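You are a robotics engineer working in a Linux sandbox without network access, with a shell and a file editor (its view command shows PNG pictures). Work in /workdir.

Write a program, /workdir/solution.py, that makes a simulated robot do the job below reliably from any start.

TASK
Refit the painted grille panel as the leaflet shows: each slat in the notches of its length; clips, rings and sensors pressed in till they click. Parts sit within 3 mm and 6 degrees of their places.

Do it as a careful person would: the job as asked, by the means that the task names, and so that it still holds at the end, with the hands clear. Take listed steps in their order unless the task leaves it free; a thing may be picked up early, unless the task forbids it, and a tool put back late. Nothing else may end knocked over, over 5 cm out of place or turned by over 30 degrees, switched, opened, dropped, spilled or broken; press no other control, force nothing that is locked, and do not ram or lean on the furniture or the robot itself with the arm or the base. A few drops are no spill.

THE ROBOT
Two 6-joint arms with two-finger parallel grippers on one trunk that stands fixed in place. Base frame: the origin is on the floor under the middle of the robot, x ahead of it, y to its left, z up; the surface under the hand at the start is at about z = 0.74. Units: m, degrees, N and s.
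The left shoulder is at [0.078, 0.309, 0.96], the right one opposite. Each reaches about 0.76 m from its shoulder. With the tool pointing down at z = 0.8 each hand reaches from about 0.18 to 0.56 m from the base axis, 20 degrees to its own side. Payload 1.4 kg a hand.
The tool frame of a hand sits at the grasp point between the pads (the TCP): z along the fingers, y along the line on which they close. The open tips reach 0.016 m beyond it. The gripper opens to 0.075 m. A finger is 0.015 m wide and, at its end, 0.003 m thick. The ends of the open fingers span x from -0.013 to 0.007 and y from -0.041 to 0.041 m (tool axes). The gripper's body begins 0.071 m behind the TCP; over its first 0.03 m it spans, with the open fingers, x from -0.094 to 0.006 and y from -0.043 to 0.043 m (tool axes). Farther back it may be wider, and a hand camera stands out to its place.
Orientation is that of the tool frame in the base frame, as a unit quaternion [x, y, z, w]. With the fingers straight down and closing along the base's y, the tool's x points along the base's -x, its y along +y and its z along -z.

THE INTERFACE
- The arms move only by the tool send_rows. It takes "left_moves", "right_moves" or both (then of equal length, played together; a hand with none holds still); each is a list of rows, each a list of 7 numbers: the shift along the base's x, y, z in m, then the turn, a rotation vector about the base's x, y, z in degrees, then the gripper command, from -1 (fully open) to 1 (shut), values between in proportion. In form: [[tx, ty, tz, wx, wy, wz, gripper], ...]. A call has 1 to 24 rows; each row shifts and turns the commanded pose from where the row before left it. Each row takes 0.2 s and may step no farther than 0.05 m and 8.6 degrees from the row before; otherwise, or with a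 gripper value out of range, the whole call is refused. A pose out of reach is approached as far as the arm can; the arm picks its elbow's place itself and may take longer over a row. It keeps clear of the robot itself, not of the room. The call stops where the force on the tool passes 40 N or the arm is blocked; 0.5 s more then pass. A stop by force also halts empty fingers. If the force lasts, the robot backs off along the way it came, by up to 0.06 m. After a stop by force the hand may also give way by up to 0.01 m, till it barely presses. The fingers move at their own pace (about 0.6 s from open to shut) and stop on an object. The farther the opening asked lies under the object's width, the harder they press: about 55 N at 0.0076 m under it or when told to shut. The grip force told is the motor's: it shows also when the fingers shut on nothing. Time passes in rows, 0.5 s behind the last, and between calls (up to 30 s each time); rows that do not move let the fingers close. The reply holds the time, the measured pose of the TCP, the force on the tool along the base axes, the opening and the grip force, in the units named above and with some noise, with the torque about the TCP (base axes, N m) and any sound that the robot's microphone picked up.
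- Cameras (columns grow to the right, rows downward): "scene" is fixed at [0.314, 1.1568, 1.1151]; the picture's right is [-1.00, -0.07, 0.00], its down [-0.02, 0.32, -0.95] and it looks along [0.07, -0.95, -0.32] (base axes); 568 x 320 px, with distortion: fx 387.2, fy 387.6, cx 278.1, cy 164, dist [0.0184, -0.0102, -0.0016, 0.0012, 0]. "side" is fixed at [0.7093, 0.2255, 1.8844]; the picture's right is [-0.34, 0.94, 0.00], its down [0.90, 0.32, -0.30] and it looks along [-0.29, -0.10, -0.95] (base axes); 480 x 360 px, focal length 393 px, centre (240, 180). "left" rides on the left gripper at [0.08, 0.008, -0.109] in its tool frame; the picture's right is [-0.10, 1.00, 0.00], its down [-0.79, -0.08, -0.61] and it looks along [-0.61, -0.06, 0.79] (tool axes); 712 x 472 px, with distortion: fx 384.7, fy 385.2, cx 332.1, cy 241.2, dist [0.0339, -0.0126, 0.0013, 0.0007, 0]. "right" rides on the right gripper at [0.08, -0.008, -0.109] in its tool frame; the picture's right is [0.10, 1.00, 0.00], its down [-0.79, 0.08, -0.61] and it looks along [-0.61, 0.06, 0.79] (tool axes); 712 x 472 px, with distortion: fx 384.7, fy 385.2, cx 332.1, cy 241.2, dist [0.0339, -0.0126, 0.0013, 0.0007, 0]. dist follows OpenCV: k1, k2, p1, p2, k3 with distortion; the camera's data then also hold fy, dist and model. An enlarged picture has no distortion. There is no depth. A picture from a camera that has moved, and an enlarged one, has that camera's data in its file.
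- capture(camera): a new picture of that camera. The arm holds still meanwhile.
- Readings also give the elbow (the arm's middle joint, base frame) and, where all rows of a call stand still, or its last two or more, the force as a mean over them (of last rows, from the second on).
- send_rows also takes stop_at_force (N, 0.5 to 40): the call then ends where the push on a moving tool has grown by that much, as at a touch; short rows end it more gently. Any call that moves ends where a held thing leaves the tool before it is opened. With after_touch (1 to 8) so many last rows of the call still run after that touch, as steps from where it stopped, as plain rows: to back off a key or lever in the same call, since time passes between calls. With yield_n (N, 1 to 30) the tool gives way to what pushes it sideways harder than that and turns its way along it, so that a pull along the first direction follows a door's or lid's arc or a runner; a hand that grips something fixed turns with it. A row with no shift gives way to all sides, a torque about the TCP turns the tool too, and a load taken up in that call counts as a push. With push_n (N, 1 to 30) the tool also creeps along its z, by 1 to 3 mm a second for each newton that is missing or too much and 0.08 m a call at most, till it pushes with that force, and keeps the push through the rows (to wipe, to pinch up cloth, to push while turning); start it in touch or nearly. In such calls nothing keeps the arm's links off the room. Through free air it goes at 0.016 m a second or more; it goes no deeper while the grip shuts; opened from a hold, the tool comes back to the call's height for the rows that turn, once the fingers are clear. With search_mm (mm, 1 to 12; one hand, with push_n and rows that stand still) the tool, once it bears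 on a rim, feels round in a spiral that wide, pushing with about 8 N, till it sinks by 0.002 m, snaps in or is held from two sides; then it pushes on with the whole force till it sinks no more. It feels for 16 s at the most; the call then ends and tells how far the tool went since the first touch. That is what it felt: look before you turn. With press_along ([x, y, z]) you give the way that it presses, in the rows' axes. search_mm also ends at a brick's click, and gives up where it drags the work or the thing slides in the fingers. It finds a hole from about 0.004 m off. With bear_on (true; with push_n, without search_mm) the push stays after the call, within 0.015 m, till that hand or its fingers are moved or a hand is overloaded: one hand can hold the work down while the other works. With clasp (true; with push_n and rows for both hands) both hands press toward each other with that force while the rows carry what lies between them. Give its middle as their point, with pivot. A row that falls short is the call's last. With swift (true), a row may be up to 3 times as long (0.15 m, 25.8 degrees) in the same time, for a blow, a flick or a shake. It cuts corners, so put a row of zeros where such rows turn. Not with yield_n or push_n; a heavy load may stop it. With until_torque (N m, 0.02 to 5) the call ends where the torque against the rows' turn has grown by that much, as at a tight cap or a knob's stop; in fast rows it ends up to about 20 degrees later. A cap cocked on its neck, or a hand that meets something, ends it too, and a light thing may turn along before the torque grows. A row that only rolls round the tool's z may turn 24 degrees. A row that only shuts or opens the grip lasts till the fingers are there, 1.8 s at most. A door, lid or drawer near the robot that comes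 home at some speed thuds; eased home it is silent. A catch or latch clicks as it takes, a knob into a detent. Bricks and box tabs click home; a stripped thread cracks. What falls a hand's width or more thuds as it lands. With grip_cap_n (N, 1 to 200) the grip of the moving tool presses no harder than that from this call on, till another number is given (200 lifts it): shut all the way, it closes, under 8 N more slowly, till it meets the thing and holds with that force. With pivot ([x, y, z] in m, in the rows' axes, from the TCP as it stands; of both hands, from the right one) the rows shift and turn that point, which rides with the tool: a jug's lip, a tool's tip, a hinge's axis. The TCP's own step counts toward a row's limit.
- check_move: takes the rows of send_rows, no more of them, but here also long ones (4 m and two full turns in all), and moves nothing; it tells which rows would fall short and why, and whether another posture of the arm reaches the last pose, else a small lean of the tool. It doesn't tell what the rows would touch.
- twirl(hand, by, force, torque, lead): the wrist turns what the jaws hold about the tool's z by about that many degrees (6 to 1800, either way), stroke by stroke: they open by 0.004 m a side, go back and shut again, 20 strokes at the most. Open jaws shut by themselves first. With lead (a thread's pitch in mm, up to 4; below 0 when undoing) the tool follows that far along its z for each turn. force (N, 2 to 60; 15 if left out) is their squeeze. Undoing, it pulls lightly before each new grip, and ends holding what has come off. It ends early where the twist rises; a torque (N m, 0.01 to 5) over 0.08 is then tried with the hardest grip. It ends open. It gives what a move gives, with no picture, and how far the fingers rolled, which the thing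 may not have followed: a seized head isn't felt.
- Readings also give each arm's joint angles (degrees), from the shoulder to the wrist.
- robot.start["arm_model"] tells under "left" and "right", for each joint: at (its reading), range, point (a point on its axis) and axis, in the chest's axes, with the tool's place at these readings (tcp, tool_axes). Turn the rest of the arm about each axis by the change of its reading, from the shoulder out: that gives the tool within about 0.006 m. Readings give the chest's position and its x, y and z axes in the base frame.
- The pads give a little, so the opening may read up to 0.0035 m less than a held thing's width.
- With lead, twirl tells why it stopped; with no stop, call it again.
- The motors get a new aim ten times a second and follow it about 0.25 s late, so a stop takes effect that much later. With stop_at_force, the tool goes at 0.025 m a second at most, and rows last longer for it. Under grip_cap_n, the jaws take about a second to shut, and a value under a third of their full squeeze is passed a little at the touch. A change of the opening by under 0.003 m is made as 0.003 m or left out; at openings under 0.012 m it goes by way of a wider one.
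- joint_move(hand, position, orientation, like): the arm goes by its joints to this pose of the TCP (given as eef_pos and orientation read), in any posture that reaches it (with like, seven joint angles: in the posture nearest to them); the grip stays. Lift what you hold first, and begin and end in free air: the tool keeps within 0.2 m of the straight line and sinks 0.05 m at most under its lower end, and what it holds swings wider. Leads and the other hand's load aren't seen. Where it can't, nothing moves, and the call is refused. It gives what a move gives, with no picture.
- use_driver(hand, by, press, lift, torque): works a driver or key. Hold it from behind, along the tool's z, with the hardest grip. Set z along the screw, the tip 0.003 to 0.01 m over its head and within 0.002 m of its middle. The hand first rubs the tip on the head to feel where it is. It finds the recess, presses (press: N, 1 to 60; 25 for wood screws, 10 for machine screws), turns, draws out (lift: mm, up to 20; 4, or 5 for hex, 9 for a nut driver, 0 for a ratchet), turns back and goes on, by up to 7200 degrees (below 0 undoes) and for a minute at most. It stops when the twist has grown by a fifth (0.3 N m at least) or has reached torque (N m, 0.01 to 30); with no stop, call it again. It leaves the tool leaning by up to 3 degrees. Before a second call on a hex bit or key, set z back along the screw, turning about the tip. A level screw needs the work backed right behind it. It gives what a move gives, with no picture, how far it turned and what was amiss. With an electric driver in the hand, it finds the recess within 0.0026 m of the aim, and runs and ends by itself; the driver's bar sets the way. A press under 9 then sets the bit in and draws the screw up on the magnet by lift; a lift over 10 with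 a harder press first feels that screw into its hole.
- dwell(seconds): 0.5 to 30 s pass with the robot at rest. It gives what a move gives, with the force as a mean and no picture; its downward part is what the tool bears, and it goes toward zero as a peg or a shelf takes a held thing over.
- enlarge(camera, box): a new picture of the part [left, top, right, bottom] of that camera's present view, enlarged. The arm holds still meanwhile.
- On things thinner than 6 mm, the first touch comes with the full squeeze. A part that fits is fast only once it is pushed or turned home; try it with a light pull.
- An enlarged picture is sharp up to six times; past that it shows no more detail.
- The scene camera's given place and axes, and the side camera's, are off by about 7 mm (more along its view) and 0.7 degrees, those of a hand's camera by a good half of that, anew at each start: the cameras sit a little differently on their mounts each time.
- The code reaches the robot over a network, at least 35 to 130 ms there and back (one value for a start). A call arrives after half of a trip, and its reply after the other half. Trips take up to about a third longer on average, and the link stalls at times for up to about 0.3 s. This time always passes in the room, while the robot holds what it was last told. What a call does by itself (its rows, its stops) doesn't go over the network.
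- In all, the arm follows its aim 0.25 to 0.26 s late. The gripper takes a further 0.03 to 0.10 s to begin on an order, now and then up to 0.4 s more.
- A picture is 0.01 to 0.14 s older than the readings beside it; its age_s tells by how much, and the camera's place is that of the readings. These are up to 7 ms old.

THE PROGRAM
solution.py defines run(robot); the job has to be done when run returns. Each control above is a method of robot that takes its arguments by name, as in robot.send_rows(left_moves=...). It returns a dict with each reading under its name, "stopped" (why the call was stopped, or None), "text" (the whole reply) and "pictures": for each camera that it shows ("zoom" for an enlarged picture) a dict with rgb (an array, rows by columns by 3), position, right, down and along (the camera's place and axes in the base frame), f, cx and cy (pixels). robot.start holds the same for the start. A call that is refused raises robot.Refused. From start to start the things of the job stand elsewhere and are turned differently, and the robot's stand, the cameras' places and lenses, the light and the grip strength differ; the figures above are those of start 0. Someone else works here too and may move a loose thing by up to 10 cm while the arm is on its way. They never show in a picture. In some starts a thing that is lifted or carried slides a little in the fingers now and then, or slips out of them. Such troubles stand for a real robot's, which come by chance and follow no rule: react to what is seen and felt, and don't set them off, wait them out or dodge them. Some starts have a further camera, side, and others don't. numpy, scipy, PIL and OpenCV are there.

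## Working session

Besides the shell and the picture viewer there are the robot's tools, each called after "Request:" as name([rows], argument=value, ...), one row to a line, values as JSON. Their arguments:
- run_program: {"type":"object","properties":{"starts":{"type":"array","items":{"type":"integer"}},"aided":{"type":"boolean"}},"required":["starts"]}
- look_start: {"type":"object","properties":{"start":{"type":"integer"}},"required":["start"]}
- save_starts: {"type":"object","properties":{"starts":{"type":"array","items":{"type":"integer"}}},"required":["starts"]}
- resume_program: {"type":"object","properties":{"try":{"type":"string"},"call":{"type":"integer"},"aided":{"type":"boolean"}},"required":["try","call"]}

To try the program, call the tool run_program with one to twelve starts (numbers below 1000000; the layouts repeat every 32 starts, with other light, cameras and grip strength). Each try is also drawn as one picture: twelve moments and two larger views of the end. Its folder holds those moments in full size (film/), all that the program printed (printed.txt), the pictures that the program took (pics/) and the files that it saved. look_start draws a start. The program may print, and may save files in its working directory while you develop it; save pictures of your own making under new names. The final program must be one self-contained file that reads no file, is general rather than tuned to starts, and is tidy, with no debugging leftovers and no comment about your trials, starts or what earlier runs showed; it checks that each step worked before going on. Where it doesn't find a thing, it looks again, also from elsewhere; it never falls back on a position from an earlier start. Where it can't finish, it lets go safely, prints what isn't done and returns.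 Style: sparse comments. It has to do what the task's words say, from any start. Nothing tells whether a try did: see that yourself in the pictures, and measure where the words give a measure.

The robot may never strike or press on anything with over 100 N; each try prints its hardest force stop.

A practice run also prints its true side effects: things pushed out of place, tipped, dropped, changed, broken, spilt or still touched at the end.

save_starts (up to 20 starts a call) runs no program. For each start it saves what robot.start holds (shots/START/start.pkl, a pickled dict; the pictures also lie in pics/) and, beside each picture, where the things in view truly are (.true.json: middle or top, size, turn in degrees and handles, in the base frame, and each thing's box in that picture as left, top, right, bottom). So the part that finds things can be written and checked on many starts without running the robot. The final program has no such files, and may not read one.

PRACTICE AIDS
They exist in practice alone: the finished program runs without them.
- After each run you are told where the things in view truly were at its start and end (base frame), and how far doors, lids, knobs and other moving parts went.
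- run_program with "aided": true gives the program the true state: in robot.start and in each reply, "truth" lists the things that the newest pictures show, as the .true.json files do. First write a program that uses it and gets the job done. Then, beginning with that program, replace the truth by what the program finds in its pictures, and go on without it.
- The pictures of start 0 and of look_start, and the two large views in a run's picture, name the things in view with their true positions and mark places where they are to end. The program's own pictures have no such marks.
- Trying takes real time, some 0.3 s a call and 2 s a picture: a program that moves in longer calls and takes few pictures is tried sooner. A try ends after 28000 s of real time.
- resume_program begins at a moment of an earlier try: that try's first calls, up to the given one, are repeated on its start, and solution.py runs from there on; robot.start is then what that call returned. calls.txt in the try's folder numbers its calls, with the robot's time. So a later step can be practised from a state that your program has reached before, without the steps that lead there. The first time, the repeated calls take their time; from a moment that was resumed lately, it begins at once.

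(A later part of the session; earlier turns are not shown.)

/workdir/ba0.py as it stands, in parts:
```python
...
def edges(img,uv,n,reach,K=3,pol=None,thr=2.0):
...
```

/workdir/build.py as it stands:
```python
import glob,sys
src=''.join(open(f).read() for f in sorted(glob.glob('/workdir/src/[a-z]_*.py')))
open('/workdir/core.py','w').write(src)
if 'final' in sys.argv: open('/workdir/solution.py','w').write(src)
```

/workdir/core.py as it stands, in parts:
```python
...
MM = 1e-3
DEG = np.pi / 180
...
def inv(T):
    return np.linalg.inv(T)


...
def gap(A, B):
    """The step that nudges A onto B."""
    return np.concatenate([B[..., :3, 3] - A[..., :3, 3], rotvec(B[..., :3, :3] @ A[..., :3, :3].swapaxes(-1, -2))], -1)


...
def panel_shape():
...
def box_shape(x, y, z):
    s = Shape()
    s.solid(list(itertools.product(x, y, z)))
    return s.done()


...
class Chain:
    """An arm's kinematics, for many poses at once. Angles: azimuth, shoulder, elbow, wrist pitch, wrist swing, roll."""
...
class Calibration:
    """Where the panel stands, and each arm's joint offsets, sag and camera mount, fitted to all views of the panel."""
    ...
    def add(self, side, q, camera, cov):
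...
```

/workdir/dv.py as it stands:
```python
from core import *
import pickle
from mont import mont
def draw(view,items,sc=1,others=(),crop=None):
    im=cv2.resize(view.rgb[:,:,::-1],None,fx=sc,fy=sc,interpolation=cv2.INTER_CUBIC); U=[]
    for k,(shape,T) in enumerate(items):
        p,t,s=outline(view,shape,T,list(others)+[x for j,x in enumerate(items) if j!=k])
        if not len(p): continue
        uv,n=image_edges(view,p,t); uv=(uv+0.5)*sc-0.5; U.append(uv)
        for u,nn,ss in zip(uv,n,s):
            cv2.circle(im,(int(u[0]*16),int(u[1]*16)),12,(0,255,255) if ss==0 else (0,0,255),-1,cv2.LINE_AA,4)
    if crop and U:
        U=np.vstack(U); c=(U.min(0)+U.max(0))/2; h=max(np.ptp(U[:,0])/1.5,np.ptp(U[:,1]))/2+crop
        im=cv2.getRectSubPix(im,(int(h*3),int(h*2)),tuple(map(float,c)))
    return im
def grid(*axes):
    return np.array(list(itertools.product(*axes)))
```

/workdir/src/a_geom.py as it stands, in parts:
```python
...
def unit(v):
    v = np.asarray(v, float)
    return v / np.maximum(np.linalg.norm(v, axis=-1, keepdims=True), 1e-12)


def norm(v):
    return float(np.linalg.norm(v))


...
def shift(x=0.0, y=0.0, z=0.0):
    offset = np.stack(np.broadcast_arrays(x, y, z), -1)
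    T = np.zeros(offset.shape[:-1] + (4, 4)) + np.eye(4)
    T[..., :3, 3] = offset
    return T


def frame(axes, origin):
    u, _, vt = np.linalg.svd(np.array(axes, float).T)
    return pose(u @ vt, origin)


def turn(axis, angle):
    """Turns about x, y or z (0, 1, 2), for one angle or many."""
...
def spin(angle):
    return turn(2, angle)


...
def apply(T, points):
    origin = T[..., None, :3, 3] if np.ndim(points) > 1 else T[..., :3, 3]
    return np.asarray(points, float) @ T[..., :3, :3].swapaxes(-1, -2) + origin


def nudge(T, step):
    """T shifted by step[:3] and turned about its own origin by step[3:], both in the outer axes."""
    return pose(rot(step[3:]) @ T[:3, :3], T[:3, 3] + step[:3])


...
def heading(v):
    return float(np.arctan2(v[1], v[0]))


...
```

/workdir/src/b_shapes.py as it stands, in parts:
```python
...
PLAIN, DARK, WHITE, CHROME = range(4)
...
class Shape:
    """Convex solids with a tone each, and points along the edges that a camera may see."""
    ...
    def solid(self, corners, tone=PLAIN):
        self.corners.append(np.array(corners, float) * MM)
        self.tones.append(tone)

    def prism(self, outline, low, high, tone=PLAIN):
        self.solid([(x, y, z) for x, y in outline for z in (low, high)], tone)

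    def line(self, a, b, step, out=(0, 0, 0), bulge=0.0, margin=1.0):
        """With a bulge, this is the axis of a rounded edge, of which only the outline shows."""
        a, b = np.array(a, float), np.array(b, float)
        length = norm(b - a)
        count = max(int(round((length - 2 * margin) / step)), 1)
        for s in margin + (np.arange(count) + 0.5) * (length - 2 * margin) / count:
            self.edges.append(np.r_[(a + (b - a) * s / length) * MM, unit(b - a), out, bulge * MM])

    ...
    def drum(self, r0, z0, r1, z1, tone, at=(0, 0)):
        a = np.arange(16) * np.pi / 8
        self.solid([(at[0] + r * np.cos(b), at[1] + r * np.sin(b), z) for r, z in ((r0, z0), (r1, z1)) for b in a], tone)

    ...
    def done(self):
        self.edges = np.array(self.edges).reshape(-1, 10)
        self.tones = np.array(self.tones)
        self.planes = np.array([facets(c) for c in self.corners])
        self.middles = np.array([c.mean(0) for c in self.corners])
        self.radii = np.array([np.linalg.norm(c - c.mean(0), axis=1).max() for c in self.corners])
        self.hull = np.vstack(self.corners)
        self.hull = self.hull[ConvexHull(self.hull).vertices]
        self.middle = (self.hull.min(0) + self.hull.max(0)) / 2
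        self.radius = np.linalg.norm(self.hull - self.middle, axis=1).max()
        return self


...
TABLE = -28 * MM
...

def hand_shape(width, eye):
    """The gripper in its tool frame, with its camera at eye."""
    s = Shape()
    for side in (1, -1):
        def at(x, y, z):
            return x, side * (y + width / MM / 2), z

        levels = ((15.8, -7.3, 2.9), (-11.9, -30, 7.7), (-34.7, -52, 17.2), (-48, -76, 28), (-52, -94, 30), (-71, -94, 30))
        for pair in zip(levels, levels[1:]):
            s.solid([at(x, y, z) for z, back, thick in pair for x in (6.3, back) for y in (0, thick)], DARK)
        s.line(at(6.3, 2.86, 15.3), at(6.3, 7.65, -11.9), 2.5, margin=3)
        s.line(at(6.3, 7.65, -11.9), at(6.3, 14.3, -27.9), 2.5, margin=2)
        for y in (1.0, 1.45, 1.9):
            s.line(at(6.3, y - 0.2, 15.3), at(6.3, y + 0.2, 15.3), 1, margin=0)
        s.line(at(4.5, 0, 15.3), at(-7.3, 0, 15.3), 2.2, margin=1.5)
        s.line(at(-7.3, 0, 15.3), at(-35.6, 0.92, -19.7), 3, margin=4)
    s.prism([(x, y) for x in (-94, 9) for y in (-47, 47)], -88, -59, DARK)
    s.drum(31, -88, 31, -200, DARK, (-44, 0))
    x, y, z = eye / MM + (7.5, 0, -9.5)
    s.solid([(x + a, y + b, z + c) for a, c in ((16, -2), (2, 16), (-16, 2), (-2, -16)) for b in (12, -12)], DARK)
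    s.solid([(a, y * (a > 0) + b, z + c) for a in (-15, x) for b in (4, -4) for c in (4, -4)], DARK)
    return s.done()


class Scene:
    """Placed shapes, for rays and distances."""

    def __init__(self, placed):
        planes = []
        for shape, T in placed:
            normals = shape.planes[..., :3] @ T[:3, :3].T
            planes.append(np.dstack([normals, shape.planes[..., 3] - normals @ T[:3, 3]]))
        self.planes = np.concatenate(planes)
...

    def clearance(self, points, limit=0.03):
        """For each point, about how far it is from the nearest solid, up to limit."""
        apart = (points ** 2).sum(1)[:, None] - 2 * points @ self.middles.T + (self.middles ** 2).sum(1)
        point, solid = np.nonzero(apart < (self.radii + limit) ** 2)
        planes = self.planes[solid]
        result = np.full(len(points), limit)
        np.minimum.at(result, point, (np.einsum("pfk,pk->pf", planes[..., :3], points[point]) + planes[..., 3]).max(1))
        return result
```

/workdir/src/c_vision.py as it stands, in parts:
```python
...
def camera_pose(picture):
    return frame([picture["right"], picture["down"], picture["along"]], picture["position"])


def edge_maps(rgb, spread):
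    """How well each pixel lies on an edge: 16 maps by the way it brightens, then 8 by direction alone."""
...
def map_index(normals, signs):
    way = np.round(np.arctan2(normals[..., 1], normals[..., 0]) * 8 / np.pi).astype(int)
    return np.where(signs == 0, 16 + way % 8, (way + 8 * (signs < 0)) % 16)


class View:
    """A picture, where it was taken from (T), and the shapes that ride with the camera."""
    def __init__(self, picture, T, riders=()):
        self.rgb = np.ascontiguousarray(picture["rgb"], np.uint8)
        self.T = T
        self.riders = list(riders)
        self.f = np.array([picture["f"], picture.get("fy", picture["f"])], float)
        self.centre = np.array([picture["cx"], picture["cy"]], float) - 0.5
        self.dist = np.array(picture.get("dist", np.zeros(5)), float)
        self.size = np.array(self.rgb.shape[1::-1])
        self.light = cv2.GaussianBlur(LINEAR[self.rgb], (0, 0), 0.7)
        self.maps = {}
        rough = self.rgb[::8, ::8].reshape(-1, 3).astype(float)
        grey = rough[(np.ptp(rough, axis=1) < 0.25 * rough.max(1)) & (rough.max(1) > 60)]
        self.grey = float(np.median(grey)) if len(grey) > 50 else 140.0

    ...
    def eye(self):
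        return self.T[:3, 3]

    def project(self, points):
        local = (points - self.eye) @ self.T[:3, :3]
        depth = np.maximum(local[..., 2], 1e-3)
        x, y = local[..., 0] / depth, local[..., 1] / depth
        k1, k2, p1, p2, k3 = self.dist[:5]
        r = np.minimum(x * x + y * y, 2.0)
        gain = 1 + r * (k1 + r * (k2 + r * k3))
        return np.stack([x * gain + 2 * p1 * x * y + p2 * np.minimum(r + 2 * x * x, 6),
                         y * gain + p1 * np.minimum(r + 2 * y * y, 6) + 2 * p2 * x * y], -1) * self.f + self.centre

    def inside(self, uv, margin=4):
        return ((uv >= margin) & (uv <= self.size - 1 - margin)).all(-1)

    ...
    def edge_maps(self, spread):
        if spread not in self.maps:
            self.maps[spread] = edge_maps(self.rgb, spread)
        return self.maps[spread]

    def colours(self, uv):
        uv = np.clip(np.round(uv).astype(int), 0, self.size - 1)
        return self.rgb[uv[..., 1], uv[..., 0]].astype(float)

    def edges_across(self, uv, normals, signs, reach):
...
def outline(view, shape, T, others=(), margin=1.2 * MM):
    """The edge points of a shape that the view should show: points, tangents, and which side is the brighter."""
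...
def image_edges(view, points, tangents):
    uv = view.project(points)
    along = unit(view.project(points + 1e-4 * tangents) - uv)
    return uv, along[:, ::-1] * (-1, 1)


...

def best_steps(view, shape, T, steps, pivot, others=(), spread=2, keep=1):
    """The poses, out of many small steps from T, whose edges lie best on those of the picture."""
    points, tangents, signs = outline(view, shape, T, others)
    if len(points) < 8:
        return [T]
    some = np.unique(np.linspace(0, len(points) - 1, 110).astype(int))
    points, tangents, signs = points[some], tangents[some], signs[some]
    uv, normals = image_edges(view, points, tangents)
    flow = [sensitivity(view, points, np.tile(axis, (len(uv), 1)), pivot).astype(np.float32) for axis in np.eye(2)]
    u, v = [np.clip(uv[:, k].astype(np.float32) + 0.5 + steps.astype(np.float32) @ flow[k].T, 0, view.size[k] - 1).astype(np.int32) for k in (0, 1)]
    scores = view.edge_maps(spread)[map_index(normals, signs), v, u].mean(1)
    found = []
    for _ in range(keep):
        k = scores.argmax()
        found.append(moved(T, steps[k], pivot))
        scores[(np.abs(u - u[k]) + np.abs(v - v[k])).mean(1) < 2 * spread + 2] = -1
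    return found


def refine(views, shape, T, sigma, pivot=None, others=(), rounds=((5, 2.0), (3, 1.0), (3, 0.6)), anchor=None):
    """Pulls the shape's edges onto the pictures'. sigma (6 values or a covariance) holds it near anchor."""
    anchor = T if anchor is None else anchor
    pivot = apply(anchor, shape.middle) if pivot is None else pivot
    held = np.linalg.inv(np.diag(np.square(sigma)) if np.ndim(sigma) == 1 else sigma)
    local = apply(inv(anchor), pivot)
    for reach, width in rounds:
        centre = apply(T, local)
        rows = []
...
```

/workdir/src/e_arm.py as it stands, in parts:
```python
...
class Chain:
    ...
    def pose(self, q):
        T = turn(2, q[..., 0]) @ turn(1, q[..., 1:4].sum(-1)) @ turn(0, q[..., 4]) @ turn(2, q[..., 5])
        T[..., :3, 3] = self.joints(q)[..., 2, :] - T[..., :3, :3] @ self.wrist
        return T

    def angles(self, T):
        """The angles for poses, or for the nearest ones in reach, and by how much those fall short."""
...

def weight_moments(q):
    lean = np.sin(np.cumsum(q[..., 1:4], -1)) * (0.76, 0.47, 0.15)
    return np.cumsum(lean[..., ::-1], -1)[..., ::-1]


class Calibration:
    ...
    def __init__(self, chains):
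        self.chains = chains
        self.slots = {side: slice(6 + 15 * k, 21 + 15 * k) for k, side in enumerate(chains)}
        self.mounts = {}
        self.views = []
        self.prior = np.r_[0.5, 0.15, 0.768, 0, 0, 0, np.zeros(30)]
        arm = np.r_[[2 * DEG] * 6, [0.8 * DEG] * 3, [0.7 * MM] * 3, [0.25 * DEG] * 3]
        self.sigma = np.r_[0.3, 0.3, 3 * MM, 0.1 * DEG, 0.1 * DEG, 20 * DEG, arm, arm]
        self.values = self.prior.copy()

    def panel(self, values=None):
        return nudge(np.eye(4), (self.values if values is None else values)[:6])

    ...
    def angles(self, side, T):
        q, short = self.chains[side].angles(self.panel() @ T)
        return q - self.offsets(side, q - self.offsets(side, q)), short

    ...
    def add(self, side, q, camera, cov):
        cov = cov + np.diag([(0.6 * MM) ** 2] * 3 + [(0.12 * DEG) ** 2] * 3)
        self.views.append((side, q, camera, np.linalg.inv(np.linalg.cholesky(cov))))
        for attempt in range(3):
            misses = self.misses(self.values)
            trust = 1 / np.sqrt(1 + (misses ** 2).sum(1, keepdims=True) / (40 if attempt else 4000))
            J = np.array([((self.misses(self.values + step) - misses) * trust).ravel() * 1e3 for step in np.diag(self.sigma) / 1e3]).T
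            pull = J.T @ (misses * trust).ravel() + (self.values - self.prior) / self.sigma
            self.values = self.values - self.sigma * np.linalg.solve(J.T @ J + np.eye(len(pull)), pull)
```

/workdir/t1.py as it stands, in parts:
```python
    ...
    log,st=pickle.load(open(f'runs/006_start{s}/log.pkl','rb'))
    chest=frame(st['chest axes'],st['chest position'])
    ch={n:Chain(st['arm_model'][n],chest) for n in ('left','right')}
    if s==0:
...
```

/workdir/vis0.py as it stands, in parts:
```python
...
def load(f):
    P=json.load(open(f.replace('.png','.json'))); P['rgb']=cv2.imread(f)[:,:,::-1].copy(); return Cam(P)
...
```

```bash
cd /workdir && python3 - <<'E'
s=open('src/b_shapes.py').read()
a=s.index('def hand_shape'); b=s.index('class Scene')
s=s[:a]+'''def leaflet_shape():
    s = Shape()
    lean = np.array([np.sin(35 * DEG), 0, np.cos(35 * DEG)])
    corners = [up * lean + (0, y, 2) for up, y in ((0, -215), (0, 215), (298, 215), (298, -215))]
    s.solid(corners + [(x, y, 0) for x in (0, 171) for y in (-215, 215)])
    for k in range(4):
        s.line(corners[k - 1], corners[k], 14)
    return s.done()


def stand_shape():
    """The beam that carries the arms, and their upper links, in the base frame."""
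    s = Shape()
    s.prism([(x, y) for x in (-120, 163) for y in (-435, 435)], 800, 863, DARK)
    for y in (-300, 300):
        s.drum(45, 863, 45, 1100, DARK, (60, y))
    return s.done()


# A finger in its tool frame, from the tip up: z, x of its back edge, thickness. Its front edge is at x = 6.3.
FINGER = ((16, -7.3, 2.9), (-11.9, -30, 7.7), (-34.7, -52, 17.2), (-48, -76, 28), (-52, -94, 30), (-71, -94, 30))


def hand_shape(width):
    s = Shape()
    for side in (1, -1):
        def at(x, y, z):
            return x, side * (y + width / MM / 2), z

        for pair in zip(FINGER, FINGER[1:]):
            s.solid([at(x, y, min(z, 15.3)) for z, back, thick in pair for x in (6.3, back) for y in (0, thick)], DARK)
        s.line(at(6.3, 2.86, 15.3), at(6.3, 7.65, -11.9), 2.5, margin=3)
        s.line(at(6.3, 7.65, -11.9), at(6.3, 14.3, -27.9), 2.5, margin=2)
        for y in (1.0, 1.45, 1.9):
            s.line(at(6.3, y - 0.2, 15.3), at(6.3, y + 0.2, 15.3), 1, margin=0)
        s.line(at(4.5, 0, 15.3), at(-7.3, 0, 15.3), 2.2, margin=1.5)
        s.line(at(-7.3, 0, 15.3), at(-35.6, 0.92, -19.7), 3, margin=4)
    s.prism([(x, y) for x in (-94, 9) for y in (-47, 47)], -88, -59, DARK)
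    return s.done()


def hand_points(width, eye):
    """Points all over the hand, its wrist and its camera; the last column is 1 for those that keep a wider berth."""
    levels, backs, thicks = np.array(FINGER)[::-1].T
    points = []
    for z in (16, 12, 8, 3, -3, -11, -22, -34, -43, -52):
        back, thick = np.interp(z, levels, backs), np.interp(z, levels, thicks)
        for x in np.linspace(back, 6.3, int((6.3 - back) / (6 if z > 0 else 14)) + 2):
            points += [(x, side * (y + width / MM / 2), z, z < -20) for side in (1, -1) for y in (0, thick)]
    points += [(x, y, -59, 1) for x in np.linspace(-94, 9, 7) for y in np.linspace(-47, 47, 7)]
    points += [(x, y, -88, 1) for x in (-94, -44, 9) for y in (-47, 0, 47)]
    points += [(36 * np.cos(a) - 44, 36 * np.sin(a), z, 1) for a in np.arange(8) * np.pi / 4 for z in (-115, -150, -190)]
    x, y, z = eye / MM + (7.5, 0, -9.5)
    points += [(x + a, y + b, z + c, 1) for a, c in ((16, -2), (2, 16), (-16, 2), (-2, -16)) for b in (12, 0, -12)]
    points += [(a, y, z + 4, 1) for a in (10, 25, 40, 55)]
    return np.array(points, float) * (MM, MM, MM, 1)


'''+s[b:]
s=s[:s.index("\n    def clearance(self")]
s=s.replace('''        self.radius = np.linalg.norm(self.hull - self.middle, axis=1).max()
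''','''        self.radius = np.linalg.norm(self.hull - self.middle, axis=1).max()
        self.points = np.vstack([self.hull, self.edges[self.edges[:, 9] < 2.5 * MM, :3][::3]])
''')
open('src/b_shapes.py','w').write(s)

s=open('src/c_vision.py').read()
a=s.index('def best_steps'); b=s.index('def refine')
s=s[:a]+'''def grid(*axes):
    return np.stack(np.meshgrid(*axes, indexing="ij"), -1).reshape(-1, len(axes))


def span(reach, step):
    return np.arange(-round(reach / step), round(reach / step) + 1) * step


def edge_scores(view, shape, T, poses, others=(), spread=2):
    """For many poses near T, how well the shape's edges lie on those of the picture."""
    points, tangents, signs = outline(view, shape, T, others)
    if len(points) < 8:
        return np.zeros(len(poses))
    some = np.unique(np.linspace(0, len(points) - 1, 80).astype(int))
    index = map_index(image_edges(view, points[some], tangents[some])[1], signs[some])
    points, maps = apply(inv(T), points[some]), view.edge_maps(spread)
    return np.concatenate([view.sample(maps, view.project(apply(batch, points)), index).mean(1) for batch in batches(poses)]) / 255


def batches(items, size=2000):
    return [items[k:k + size] for k in range(0, len(items), size)]


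def nudged(T, steps, pivot):
    """T for each of many steps about pivot."""
    moves = shift(*(steps[:, :3] + pivot).T)
    moves[:, :3, :3] = Rotation.from_rotvec(steps[:, 3:]).as_matrix()
    return moves @ shift(*-pivot) @ T


'''+s[b:]
s=s.replace('''    def colours(self, uv):
        uv = np.clip(np.round(uv).astype(int), 0, self.size - 1)
        return self.rgb[uv[..., 1], uv[..., 0]].astype(float)
''','''    def sample(self, image, uv, *layer):
        uv = np.clip(uv + 0.5, 0, self.size - 1).astype(np.int32)
        return image[(*layer, uv[..., 1], uv[..., 0])]

    def sees(self, uv):
        """Whether these pixels are in the picture and not hidden by the hand."""
        if self.open is None:
            self.open = np.ones(self.rgb.shape[:2], np.uint8)
            for shape, T in self.hand():
                for corners in shape.corners:
                    cv2.fillConvexPoly(self.open, cv2.convexHull(self.project(apply(T, corners)).astype(np.int32)), 0)
            self.open = cv2.erode(self.open, np.ones((9, 9), np.uint8))
        return self.inside(uv) & (self.sample(self.open, uv) > 0)
''').replace('''        self.maps = {}
''','''        self.maps, self.open = {}, None
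''')
s=s.replace('''        local = (points - self.eye) @ self.T[:3, :3]
        depth''','''        local = (points - self.eye) @ self.T[:3, :3]
        depth''')
open('src/c_vision.py','w').write(s)
E
cat > src/d_search.py <<'E'


# ---------------------------------------------------------------- finding things

def blueness(rgb):
    rgb = rgb.astype(np.float32)
    return np.clip(((rgb[..., 2] - rgb[..., 0]) / (rgb.mean(-1) + 20) - 0.1) / 0.25, 0, 1)


class Overhead:
    """A view redrawn as from straight above, on level planes. Columns run along x, rows along y."""

    def __init__(self, view, low, high, step):
        self.view, self.low, self.step = view, np.array(low), step
        self.x, self.y = np.meshgrid(*(np.arange(a, b, step, dtype=np.float32) for a, b in zip(low, high)))

    def layer(self, z):
        uv = self.view.project(np.dstack([self.x, self.y, np.full_like(self.x, z)])).astype(np.float32)
        return cv2.remap(self.view.rgb, uv, None, cv2.INTER_LINEAR, borderMode=cv2.BORDER_REPLICATE), self.view.sees(uv)


def sight_panel(view, turns):
    """Where the panel is by its paint alone, and the share of the paint that shows there."""
    top = Overhead(view, (-0.45, -0.6), (0.45, 0.6), 4 * MM)
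    rgb, seen = top.layer(0)
    paint = (blueness(rgb) - 0.4) * seen
    u, v = np.meshgrid(span(236, 4), span(236, 4))
    found = []
    for a in turns:
        x, y = u * np.cos(a) + v * np.sin(a), np.abs(v * np.cos(a) - u * np.sin(a))
        face = (np.abs(x) < 75) & (y < np.minimum(220, 231 + 0.55 * x)) & ((np.abs(x) > 53) | (y > 98 + x / 4)) & (np.hypot(x - 22, y - 181) > 21)
        match = cv2.filter2D(paint.astype(np.float32), -1, face / (0.6 * face.sum()), borderType=cv2.BORDER_CONSTANT)
        k = match.argmax()
        found.append((match.flat[k], shift(top.x.flat[k], top.y.flat[k]) @ spin(a)))
    return max(found, key=lambda item: item[0])


def fit_fingers(views, width):
    """The camera's true pose in the tool frame, from views that are placed in that frame."""
    hand, view = hand_shape(width), views[0]
    offsets = grid(span(14 * MM, 0.7 * MM), span(14 * MM, 0.7 * MM), span(8 * MM, 4 * MM)) @ view.T[:3, :3].T
    poses = shift(*offsets.T)
    start = poses[edge_scores(view, hand, np.eye(4), poses).argmax()]
    fit = refine(views, hand, start, [5 * MM] * 3 + [0.25 * DEG] * 3, view.eye, rounds=((6, 3), (5, 2), (3, 1), (3, 0.6)), anchor=np.eye(4))
    return inv(fit.T) @ view.T, fit.score
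E
python3 - <<'E'
s=open('/workdir/src/e_arm.py').read()
s=s.replace('''        self.values = self.prior.copy()
''','''        self.values = self.prior.copy()
        self.spread = np.diag(self.sigma)
''')
s=s.replace('''            self.values = self.values - self.sigma * np.linalg.solve(J.T @ J + np.eye(len(pull)), pull)
''','''            cov = np.linalg.inv(J.T @ J + np.eye(len(pull)))
            self.values = self.values - self.sigma * (cov @ pull)
        self.spread = self.sigma[:, None] * np.linalg.cholesky(cov)

    def doubt(self, side, q):
        """The covariance of the camera's pose as it is reckoned for these angles."""
        poses = np.array([self.tool(side, q, values) @ self.mount(side, values) for values in self.values + self.spread.T / 100])
        J = gap(self.tool(side, q) @ self.mount(side), poses) * 100
        return J.T @ J + UNMODELLED
''').replace('''        cov = cov + np.diag([(0.6 * MM) ** 2] * 3 + [(0.12 * DEG) ** 2] * 3)
        self.views.append((side, q, camera, np.linalg.inv(np.linalg.cholesky(cov))))''','''        self.views.append((side, q, camera, np.linalg.inv(np.linalg.cholesky(cov + UNMODELLED))))''')
s=s.replace('''def weight_moments(q):''','''UNMODELLED = np.diag([(0.7 * MM) ** 2] * 3 + [(0.13 * DEG) ** 2] * 3)


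def weight_moments(q):''')
s+='''

# ---------------------------------------------------------------- an arm

OPEN = 75 * MM


class Trouble(Exception):
    """A step didn't go as planned."""


class Arm:
    """Moves in the world's frame. Rows always start from the pose as read, so each move also mends the last one's error."""

    def __init__(self, robot, side, calibration):
        self.robot, self.side, self.calibration = robot, side, calibration
        self.chain = calibration.chains[side]
        self.take(robot.start)
        self.opening = self.width
        self.nominal_mount = inv(self.read) @ camera_pose(robot.start["pictures"][side])
        calibration.mounts[side] = self.nominal_mount
        self.error = np.zeros(6)
        self.sounds = ""

    def take(self, reply):
        self.read = pose(Rotation.from_quat(reply[self.side + "_orientation"]).as_matrix(), reply[self.side + "_eef_pos"])
        self.q = self.chain.angles(self.read)[0]
        self.width = reply[self.side + "_gripper_width"]
        self.force = np.array(reply[self.side + "_contact_force"])

    @property
    def mount(self):
        return self.calibration.mount(self.side)

    @property
    def tool(self):
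        return nudge(self.calibration.tool(self.side, self.q), self.error)

    def send(self, steps, **options):
        """Plays steps (shift, turn) as rows. Returns why they were stopped, or None."""
        grip = float(np.clip(1 - 2 * self.opening / OPEN, -1, 1))
        rows = [[*map(float, step[:3]), *map(float, step[3:] / DEG), grip] for step in np.asarray(steps, float)]
        for batch in batches(rows, 24):
            reply = self.robot.send_rows(**{self.side + "_moves": batch}, **options)
            self.take(reply)
            self.sounds += reply["text"]
            if reply["stopped"]:
                return reply["stopped"]
        return None

    def steps(self, legs, pace=35 * MM):
        """Steps along legs of poses, with a halt between one leg and the next."""
        steps, here = [], self.read
        for leg in legs:
            wanted = np.array([nudge(T, -self.error) for T in leg])
            aims = np.concatenate([[here], self.chain.pose(self.calibration.angles(self.side, wanted)[0])])
            moves = gap(aims[:-1], aims[1:])
            times = np.r_[0, np.cumsum(np.maximum(np.linalg.norm(moves[:, :3], axis=1) / pace, np.linalg.norm(moves[:, 3:], axis=1) / (7 * DEG)) + 1e-6)]
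            marks = np.interp(np.linspace(0, times[-1], int(np.ceil(times[-1])) + 1), times, np.arange(len(aims)))
            index = np.minimum(marks.astype(int), len(moves) - 1)
            aims = np.array([nudge(aims[k], (mark - k) * moves[k]) for k, mark in zip(index, marks)])
            steps += [np.zeros(6)] * bool(steps) + list(gap(aims[:-1], aims[1:]))
            here = aims[-1]
        return steps

    def move(self, *poses, pace=35 * MM, **options):
        return self.send(self.steps([[T] for T in poses], pace), **options)

    def settle(self, T, within=0.5 * MM, lever=0.06, tries=4):
        """Moves to T and mends what the joints' friction leaves over. An angle counts as its arc at lever."""
        for _ in range(tries):
            miss = gap(self.tool, T)
            if norm(miss[:3]) < within and norm(miss[3:]) * lever < within:
                break
            if self.move(T):
                raise Trouble("the hand was stopped on its way")

    def grip(self, opening):
        self.opening = min(opening, OPEN)
        self.send([np.zeros(6)])

    def picture(self, box=None):
        if box is None:
            return self.robot.capture(camera=self.side)["pictures"][self.side]
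        return self.robot.enlarge(camera=self.side, box=[float(edge) for edge in box])["pictures"]["zoom"]

    def look(self):
        picture = self.picture()
        self.read = camera_pose(picture) @ inv(self.nominal_mount)
        self.q = self.chain.angles(self.read)[0]
        return View(picture, self.tool @ self.mount, [(hand_shape(self.width), inv(self.mount))])
'''
open('/workdir/src/e_arm.py','w').write(s)
E
cat > src/f_plan.py <<'E'


# ---------------------------------------------------------------- keeping clear of things

class Relief:
    """How high everything stands over the table, in whole mm on a 1 mm grid, widened by each of MARGINS."""

    LOW, CELLS, MARGINS = np.array([-0.75, -0.9]), (1400, 1800), (0, 2, 5, 12)

    def __init__(self, placed, under=None):
        heights = np.zeros(self.CELLS, np.uint8) if under is None else under.maps[0].copy()
        for shape, T in placed:
            for corners, planes in zip(shape.corners, Scene([(shape, T)]).planes):
                cells = (apply(T, corners)[:, :2] - self.LOW) / MM
                low, high = np.clip([cells.min(0), cells.max(0) + 1], 0, self.CELLS).astype(int)
                x, y = (self.LOW[k] + (np.arange(low[k], high[k]) + 0.5) * MM for k in (0, 1))
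                top, bottom = np.full((len(x), len(y)), 9.0), np.full((len(x), len(y)), -9.0)
                for a, b, c, d in np.unique(planes, axis=0):
                    level = -(a * x[:, None] + b * y + d) / (c if abs(c) > 1e-6 else 1e-6)
                    top, bottom = (np.minimum(top, level), bottom) if c > -1e-6 else (top, np.maximum(bottom, level))
                patch = heights[low[0]:high[0], low[1]:high[1]]
                patch[:] = np.maximum(patch, np.clip((top - TABLE) / MM + 0.5, 0, 255) * (top > bottom))
        self.maps = np.array([cv2.dilate(heights, cv2.getStructuringElement(cv2.MORPH_ELLIPSE, (2 * m + 1,) * 2)) for m in self.MARGINS])

    def height(self, points, level=0):
        cell = np.clip((points[..., :2] - self.LOW) / MM, 0, np.array(self.CELLS) - 1).astype(np.int32)
        return self.maps[level, cell[..., 0], cell[..., 1]] * MM + TABLE

    def depth(self, poses, points, level):
        """How far points riding on each pose lie under the relief; those marked for it keep 5 mm more away."""
        wide = points[:, 3].astype(int)
        levels, result = np.maximum(level, 2 * wide), []
        for batch in batches(poses, 500):
            placed = apply(batch.astype(np.float32), points[:, :3])
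            result.append((self.height(placed, levels) + 5 * MM * wide - placed[..., 2]).max(1))
        return np.concatenate(result + [[]])


def tool_turn(yaw, tilt=0.0, lean=0.0):
    """yaw: where the camera faces. tilt: the fingers point ahead, the camera dips. lean: they point aside."""
    return spin(yaw) @ turn(1, -tilt) @ turn(0, lean) @ turn(1, np.pi)


def strain(arm, poses):
    """What poses cost for being near the arm's limits; infinite beyond them."""
    q, short = arm.calibration.angles(arm.side, poses)
    slack = arm.chain.slack(q)
    return np.where((short > 0) | (slack < 3 * DEG), np.inf, 2 * np.maximum(1 - slack / (18 * DEG), 0) ** 2)


def route(arm, goal, points, relief, above=14 * MM):
    """Legs of poses that take the hand and its load to goal over everything in between, or None."""
    start = arm.tool
    ends = arm.calibration.angles(arm.side, np.array([start, goal]))[0]
    middle = ends.mean(0)
    tucked = np.r_[middle[0], 10 * DEG, 95 * DEG, 75 * DEG, 0, middle[5]]
    s = np.linspace(0, 1, 41)
    found = []
    for pull in (0, 0.4, 0.8):
        q = ends[0] + s[:, None] * (ends[1] - ends[0]) + pull * np.sin(np.pi * s)[:, None] * (tucked - middle)
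        poses = arm.calibration.tool(arm.side, q)
        poses[:, 2, 3] = np.interp(s, (0, 1), (start[2, 3], goal[2, 3]))
        lowest = poses[:, 2, 3].copy()
        for _ in range(3):
            poses[:, 2, 3] = arch(poses[:, 2, 3] + np.maximum(relief.depth(poses, points, 3) + above, 0))
            q = arm.calibration.angles(arm.side, poses)[0]
            poses = arm.calibration.tool(arm.side, np.clip(q, *(arm.chain.limits + (2 * DEG, -2 * DEG)).T))
        if relief.depth(poses, points, 2).max() < -above / 2:
            found.append(((poses[:, 2, 3] - lowest).max() + 0.1 * pull, poses))
    if not found:
        return None
    poses = min(found, key=lambda item: item[0])[1]
    rises, sinks = norm(gap(start, poses[0])[:3]) > 3 * MM, norm(gap(goal, poses[-1])[:3]) > 3 * MM
    return [poses[:1]] * rises + [poses[1:] if sinks else [*poses[1:-1], goal]] + [[goal]] * sinks


def arch(heights):
    """The lowest curve over these heights that has no dip."""
    return np.minimum(np.maximum.accumulate(heights), np.maximum.accumulate(heights[::-1])[::-1])


def viewpoints(arm, target, distance, points, relief):
    """Tool poses whose camera shows target just ahead of the fingertips, and what each costs."""
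    radial = heading(target - apply(inv(arm.calibration.panel()), arm.chain.base))
    yaw, tilt, farther = grid(radial + span(110 * DEG, 22 * DEG), np.arange(-30, 41, 10) * DEG, (0.75, 1)).T
    poses = tool_turn(yaw, tilt)
    rays = poses[:, :3, :3] @ arm.mount[:3, :3] @ unit((0, -0.27, 1))
    poses[:, :3, 3] = target - rays * (distance * farther)[:, None] - poses[:, :3, :3] @ arm.mount[:3, 3]
    cost = strain(arm, poses) + 12 * (1 + rays[:, 2]) + 4 * (1 - farther)
    cost += 0.3 * np.abs(arm.calibration.angles(arm.side, poses)[0] - arm.q).max(1)
    cost[relief.depth(poses, points, 3) > -12 * MM] = np.inf
    return poses, cost
E
python3 build.py; cat > t2.py <<'E'
from dv import *
import glob,time
out=[]
for f in sorted(glob.glob('shots/*/start.pkl')):
    d=pickle.load(open(f,'rb'))
    for n in('left','right'):
        P=d['pictures'][n]; X=inv(pose(Rotation.from_quat(d[n+'_orientation']).as_matrix(),d[n+'_eef_pos']))@camera_pose(P)
        v=View(P,X); t=time.time(); M,sc=fit_fingers([v],d[n+'_gripper_width']); g=gap(X,M)
        print(f.split('/')[1],n,(g[:3]/MM).round(1),(g[3:]/DEG).round(2),round(sc,2),round(time.time()-t,2),end=' | ')
    print()
E
sed -i '/^def grid/,$d' dv.py; python3 t2.py
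```

```text
0 left [ 9.7 -1.2 -4.6] [ 0.    0.01 -0.03] 0.89 0.09 | 0 right [0.9 0.7 1.5] [0.09 0.09 0.01] 0.99 0.07 | 
1 left [ 3.6  4.3 -6. ] [-0.    0.14  0.04] 0.86 0.07 | 1 right [-2.   0.5  7. ] [-0.08  0.32 -0.02] 0.87 0.07 | 
10 left [-2.5  4.9 -1.3] [-0.32  0.13  0.04] 0.91 0.07 | 10 right [ 0.9  2.2 -1.4] [-0.02  0.12  0.09] 0.95 0.07 | 
11 left [-2.5 -1.2  2.2] [ 0.29  0.36 -0.2 ] 0.89 0.07 | 11 right [-9.5  1.2  4.6] [ 0.35  0.02 -0.16] 0.89 0.07 | 
12 left [-2.6 -3.   3.7] [0.04 0.1  0.02] 0.84 0.06 | 12 right [-2.9 -4.5  5.5] [-0.03 -0.02 -0.07] 0.93 0.06 | 
13 left [-1.   1.5  3.2] [ 0.18  0.18 -0.25] 0.93 0.06 | 13 right [ 0.7  0.5 -2.8] [-0.27  0.09  0.16] 0.98 0.06 | 
14 left [ 2.2  0.5 -7.3] [-0.12  0.11  0.09] 0.88 0.06 | 14 right [-4.5  2.3  5. ] [-0.18  0.06  0.07] 0.83 0.06 | 
15 left [-2.5  1.6 -4.8] [-0.12  0.2   0.1 ] 0.93 0.06 | 15 right [-1.8 -1.1  3.4] [0.11 0.19 0.13] 0.82 0.07 | 
2 left [ 0.3 -3.1 -0.2] [-0.11  0.14 -0.02] 0.87 0.06 | 2 right [-1.7 -1.   2.8] [ 0.02  0.16 -0.23] 0.9 0.07 | 
3 left [-1.3  6.  -3.9] [-0.34 -0.09  0.11] 0.88 0.06 | 3 right [-0.3  4.7  4.8] [-0.07  0.05  0.02] 0.97 0.07 | 
32 left [-0.1 -1.9 -1.5] [-0.2  -0.04  0.18] 0.92 0.07 | 32 right [-1.2  0.1  1.9] [ 0.26  0.13 -0.25] 0.97 0.07 | 
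33 left [ 0.6 -0.4 -9.3] [-0.09  0.22 -0.12] 0.89 0.07 | 33 right [ 1.1 -0.1  6.7] [ 0.13  0.07 -0.15] 0.9 0.07 | 
34 left [-3.9  1.7 -1. ] [-0.03  0.03 -0.17] 0.82 0.06 | 34 right [-0.5  4.6  0.4] [ 0.22  0.07 -0.31] 0.96 0.06 | 
35 left [-8.2  1.6  9.6] [ 0.08 -0.19 -0.2 ] 0.95 0.07 | 35 right [-4.   1.6 -0.2] [-0.15  0.09  0.16] 0.99 0.07 | 
36 left [-0.8 -1.3  1.8] [-0.05 -0.01  0.01] 0.92 0.06 | 36 right [ 7.9  0.2 -5. ] [-0.24  0.15  0.21] 0.95 0.07 | 
37 left [-0.1  0.3 -8. ] [ 0.19 -0.03 -0.15] 0.84 0.06 | 37 right [-3.3  1.4  2.6] [ 0.22  0.17 -0.28] 0.93 0.06 | 
38 left [ 0.9 -2.5 -3.3] [ 0.24 -0.05 -0.12] 0.91 0.06 | 38 right [ 0.1 -0.   5. ] [ 0.06  0.36 -0.09] 0.99 0.06 | 
39 left [ 3.1  0.5 -6.1] [ 0.06  0.17 -0.06] 0.86 0.06 | 39 right [ 0.3  2.7 -0.4] [-0.04  0.31  0.13] 0.94 0.06 | 
4 left [-0.3 -1.2 -2. ] [-0.1  -0.24  0.05] 0.93 0.06 | 4 right [ 9.2  0.  -5.4] [-0.07  0.22  0.17] 0.94 0.06 | 
5 left [-5.4  3.1 -1.1] [ 0.08 -0.05 -0.1 ] 0.92 0.06 | 5 right [-0.7 -4.8 -0.5] [ 0.06 -0.05  0.01] 0.93 0.07 | 
6 left [1.7 0.6 1.5] [-0.06  0.17 -0.21] 0.94 0.06 | 6 right [ 6.  -0.1  0. ] [ 0.02  0.17 -0.21] 0.91 0.06 | 
7 left [ 4.2  4.2 -6.7] [ 0.03  0.07 -0.13] 0.91 0.06 | 7 right [-3.9  4.3  1.4] [-0.19  0.36  0.09] 0.97 0.07 | 
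8 left [ 3.  -8.   1.7] [-0.1   0.07  0.1 ] 0.89 0.06 | 8 right [2.7 1.3 2.4] [-0.35  0.12  0.26] 0.88 0.07 | 
9 left [ 5.3  3.4 -5. ] [-0.31 -0.09  0.13] 0.89 0.07 | 9 right [ 0.3  6.2 -3.5] [ 0.06 -0.15 -0.11] 0.95 0.07 | 
```

```bash
cd /workdir && cat > src/g_bench.py <<'E'


# ---------------------------------------------------------------- what is known of the bench

PANEL, LEAFLET, STAND = panel_shape(), leaflet_shape(), stand_shape()


class Bench:
    """The arms, and all that their cameras have shown."""

    def __init__(self, robot):
        chest = frame(robot.start["chest axes"], robot.start["chest position"])
        self.robot = robot
        self.calibration = Calibration({side: Chain(robot.start["arm_model"][side], chest) for side in ("left", "right")})
        self.arms = [Arm(robot, side, self.calibration) for side in ("left", "right")]
        self.parts = []
        self.parked = set()
        self.leaflet = None
        self.blocks = []
        self.fixed = None
        self.surveyed = False

    def from_base(self, T):
        return inv(self.calibration.panel()) @ T

    def fixtures(self):
        unknown = (box_shape((570, 950), (-250, 600), (740, 900)), self.from_base(np.eye(4)))
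        return [(PANEL, np.eye(4)), (STAND, self.from_base(np.eye(4))), unknown if self.leaflet is None else (LEAFLET, self.leaflet)] + self.blocks

    def placed(self, but=None):
        return [(part.shape, part.T) for part in self.parts if part is not but]

    def relief(self, but=None):
        if not self.surveyed:
            return Relief(self.fixtures() + [(box_shape((-750, 650), (-900, 900), (-28, 50)), np.eye(4))])
        if self.fixed is None:
            self.fixed = Relief(self.fixtures())
        return Relief(self.placed(but), self.fixed)

    def outline_of(self, arm):
        return hand_points(arm.opening, arm.mount[:3, 3])

    def travel(self, arm, goal, relief=None, points=None):
        for other in self.arms:
            if other is not arm:
                self.park(other)
        self.parked.discard(arm.side)
        self.follow(arm, goal, relief, points)

    def follow(self, arm, goal, relief=None, points=None):
        legs = route(arm, goal, self.outline_of(arm) if points is None else points, relief or self.relief())
        if legs is None:
            raise Trouble("there is no clear way for the hand")
        stopped = arm.send(arm.steps(legs))
        arm.error = np.zeros(6)
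        miss = gap(arm.tool, goal)
        note("travel", arm.side, (goal[:3, 3] / MM).round(), "miss", (miss[:3] / MM).round(1), (miss[3:] / DEG).round(1), stopped)
        if stopped or norm(miss[:3]) > 25 * MM or norm(miss[3:]) > 8 * DEG:
            raise Trouble("the hand didn't get there")

    def park(self, arm):
        if arm.side not in self.parked:
            outward = np.sign(arm.chain.base[1])
            self.follow(arm, self.calibration.tool(arm.side, np.array([55 * outward, -5, 95, 85, 0, 0]) * DEG))
            self.parked.add(arm.side)

    def locate(self, arm, view):
        """Finds the panel in a view, which tells where the hand truly is and sharpens the calibration."""
        cov = self.calibration.doubt(arm.side, arm.q)
        doubt = np.sqrt(np.trace(cov[:3, :3])) + 0.3 * np.sqrt(np.trace(cov[3:, 3:]))
        start, rounds = np.eye(4), ((8, 4), (5, 2), (3, 1), (3, 0.6))
        if doubt > 10 * MM:
            share, start = sight_panel(view, span(12 * DEG if self.calibration.views else np.pi, 3 * DEG))
            note("paint", round(share, 2))
            if share < 0.3:
                return False
            rounds = ((16, 8), (12, 6)) + rounds
        fit = refine([view], PANEL, start, 4 * cov, view.eye, self.placed(), rounds, anchor=np.eye(4))
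        note("locate", arm.side, "doubt", round(doubt / MM, 1), "score", round(fit.score, 2), fit.count, "off", (gap(view.T, inv(fit.T) @ view.T) / ([MM] * 3 + [DEG] * 3)).round(2))
        if fit.count < 40 or fit.score < 0.45:
            return False
        view.T = inv(fit.T) @ view.T
        self.calibration.add(arm.side, arm.q, view.T, fit.cov)
        arm.error = gap(self.calibration.tool(arm.side, arm.q), view.T @ inv(arm.mount))
        return True

    def view_of(self, target, distance, arms=None, unlike=()):
        """A view of target by the arm that has the best one, from another side than the views in unlike."""
        relief, options = self.relief(), []
        for arm in arms or self.arms:
            poses, cost = viewpoints(arm, np.asarray(target), distance, self.outline_of(arm), relief)
            for view in unlike:
                turned = np.linalg.norm(gap(view.T, poses @ arm.mount)[:, 3:], axis=1)
                cost = cost + 8 * np.maximum(1 - turned / (70 * DEG), 0)
            options.append((cost.min() + (arm.side in self.parked), arm, poses[cost.argmin()]))
        cost, arm, T = min(options, key=lambda option: option[0])
        if not np.isfinite(cost):
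            raise Trouble("no camera can be brought there")
        self.travel(arm, T, relief)
        return arm, arm.look()

    def measure_mounts(self):
        for arm in self.arms:
            picture = self.robot.start["pictures"][arm.side]
            for _ in range(3):
                mount, score = fit_fingers([View(picture, arm.nominal_mount)], arm.width)
                note("fingers", arm.side, round(score, 2), (gap(arm.nominal_mount, mount)[:3] / MM).round(1))
                if score > 0.7:
                    self.calibration.mounts[arm.side] = mount
                    break
                arm.move(shift(0.03, 0, 0.01) @ arm.tool)
                picture = arm.picture()
            arm.grip(0)

    def survey(self):
        self.measure_mounts()
        views = []
        for x, y in ((0.48, 0.15), (0.48, 0.4), (0.48, -0.1), (0.33, 0.15)):
            arm, view = self.view_of(self.from_base(shift(x, y, 0.76))[:3, 3], 0.38, self.arms[:1] if y > 0 else self.arms[1:])
            if self.locate(arm, view):
                break
        else:
            raise Trouble("the panel can't be found")
        for arm, spots in zip(self.arms, (((0.68, 0.12), (0.28, 0.1), (0.28, 0.36), (0.28, 0.62), (0.48, 0.62), (0.68, 0.6), (0.68, 0.36)),
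                                          ((0.68, -0.1), (0.66, -0.35), (0.47, -0.35), (0.28, -0.35), (0.28, -0.1), (0.48, -0.1)))):
            near = np.sign(self.from_base(shift(*arm.chain.base))[1, 3]) * (0.05 if arm.side == "left" else 0.14)
            own = []
            for distance in (0.33, 0.3, 0.24, 0.3, 0.24):
                own.append(self.view_of((0, near, 0), distance, [arm], own)[1])
                views.append((arm, arm.q, own[-1], self.locate(arm, own[-1])))
            for x, y in spots:
                view = self.view_of(self.from_base(shift(x, y, 0.75))[:3, 3], 0.33, [arm])[1]
                views.append((arm, arm.q, view, self.locate(arm, view)))
        for arm, q, view, located in views:
            if not located:
                view.T = self.calibration.tool(arm.side, q) @ arm.mount
        return [view for _, _, view, _ in views]
E
cat > harness.py <<'E'


# ---------------------------------------------------------------- dev harness
import pickle as _pickle, time as _time, traceback as _tb, os as _os
_LOG = None
_REC = None


def note(*a):
    if _LOG is not None:
        with np.printoptions(suppress=True, linewidth=200):
            print("[%d %.0fs]" % (_REC.n, _REC.t), *a, file=_LOG, flush=True)


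def keep(name, thing):
    if _LOG is not None:
        _pickle.dump(thing, open(name + ".pkl", "wb"))


class Recorder:
    def __init__(self, robot, n=0):
        self.robot, self.start, self.Refused, self.n, self.t = robot, robot.start, robot.Refused, n, 0
        self.file = open("calls.pkl", "wb")
        self.truth = {}
        self.last = robot.start
        _pickle.dump(("start", {}, robot.start), self.file)

    def __getattr__(self, name):
        def call(**k):
            r = getattr(self.robot, name)(**k)
            self.n += 1
            self.t = r.get("time", self.t)
            self.last = r
            s = dict(r)
            s["pictures"] = {c: {a: b for a, b in p.items() if a != "rgb"} for c, p in r.get("pictures", {}).items()}
            _pickle.dump((name, k, s), self.file)
            self.file.flush()
            return r
        return call


def begin(robot, n=0):
    global _LOG, _REC
    _LOG = open("log.txt", "w")
    _REC = Recorder(robot, n)
    return _REC
E
cat > build.py <<'E'
"""build.py [exp.py | final]: core.py for offline use; solution.py = core + harness + experiment, or the final program."""
import glob,sys,re
src=''.join(open(f).read() for f in sorted(glob.glob('/workdir/src/[a-z]_*.py')))
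dev=src+open('/workdir/harness.py').read()
open('/workdir/core.py','w').write(dev)
if 'final' in sys.argv:
    out=''.join(l for l in src.splitlines(True) if not re.match(r'\s*(note|keep)\(',l) and not l.rstrip().endswith('# dev'))
    compile(out,'solution.py','exec')
    open('/workdir/solution.py','w').write(out)
elif len(sys.argv)>1:
    open('/workdir/solution.py','w').write(dev+'\n\n'+open(sys.argv[1]).read())
E
mkdir -p exp; cat > exp/survey.py <<'E'
def pack(view):
    return dict(rgb=view.rgb,f=view.f[0],fy=view.f[1],cx=view.centre[0]+.5,cy=view.centre[1]+.5,dist=view.dist,T=view.T,rider=view.riders[0][1])
def run(robot):
    robot=begin(robot)
    b=Bench(robot)
    try:
        views=b.survey()
        arm=b.arms[0]
        b.travel(arm,b.from_base(shift(0.42,b.calibration.values[1],0.93)@tool_turn(0,15*DEG)))
        v=arm.look(); b.locate(arm,v); views.append(v)
        keep('survey',dict(views=[pack(v) for v in views],values=b.calibration.values,mounts=b.calibration.mounts,cal=b.calibration.views))
        note('values',(b.calibration.values/b.calibration.sigma).round(1),b.calibration.values[:6].round(4))
    except Exception:
        note(_tb.format_exc()); print('EXC')
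    note('cpu',_time.process_time())
E
python3 build.py exp/survey.py
```

```text
(no output)
```

Request:
run_program(starts=[1])

```text
start 1: the program ran to its end; ended at 99 s after 57 calls; force stops 0; side effects: none; picture: runs/009_start1/film.png
truly, at the start (base frame, m): shortest slat middle [0.357, -0.069, 0.751], turned -94.0 degrees; short slat middle [0.313, 0.195, 0.751], turned -90.0 degrees; long slat middle [0.314, -0.07, 0.751], turned -86.0 degrees; longest slat middle [0.381, 0.199, 0.751], turned 80.0 degrees; side trim middle [0.454, 0.422, 0.748], turned 161.0 degrees; fog light middle [0.691, 0.403, 0.757], turned 78.0 degrees; side trim middle [0.463, -0.209, 0.748], turned -80.0 degrees; fog light middle [0.646, -0.118, 0.757], turned 179.0 degrees; fog light ring middle [0.533, 0.587, 0.747], turned 144.0 degrees; fog light ring middle [0.443, -0.417, 0.747], turned 172.0 degrees; parking sensor middle [0.621, 0.483, 0.753], turned -68.0 degrees; parking sensor middle [0.389, 0.496, 0.753], turned 68.0 degrees; push clip middle [0.398, -0.12, 0.749], turned -114.0 degrees; push clip middle [0.643, -0.171, 0.749], turned -174.0 degrees; push clip middle [0.557, -0.361, 0.749], turned -149.0 degrees; push clip middle [0.345, -0.258, 0.749], turned -147.0 degrees
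truly, at the end (base frame, m): shortest slat middle [0.357, -0.069, 0.751], turned -94.0 degrees; short slat middle [0.313, 0.195, 0.751], turned -90.0 degrees; long slat middle [0.314, -0.07, 0.751], turned -86.0 degrees; longest slat middle [0.381, 0.199, 0.751], turned 80.0 degrees; side trim middle [0.454, 0.422, 0.748], turned 161.0 degrees; fog light middle [0.691, 0.403, 0.757], turned 78.0 degrees; side trim middle [0.463, -0.209, 0.748], turned -80.0 degrees; fog light middle [0.646, -0.118, 0.757], turned 179.0 degrees; fog light ring middle [0.533, 0.587, 0.747], turned 144.0 degrees; fog light ring middle [0.443, -0.417, 0.747], turned 172.0 degrees; parking sensor middle [0.621, 0.483, 0.753], turned -68.0 degrees; parking sensor middle [0.389, 0.496, 0.753], turned 68.0 degrees; push clip middle [0.398, -0.12, 0.749], turned -114.0 degrees; push clip middle [0.643, -0.171, 0.749], turned -174.0 degrees; push clip middle [0.557, -0.361, 0.749], turned -149.0 degrees; push clip middle [0.345, -0.258, 0.749], turned -147.0 degrees
```

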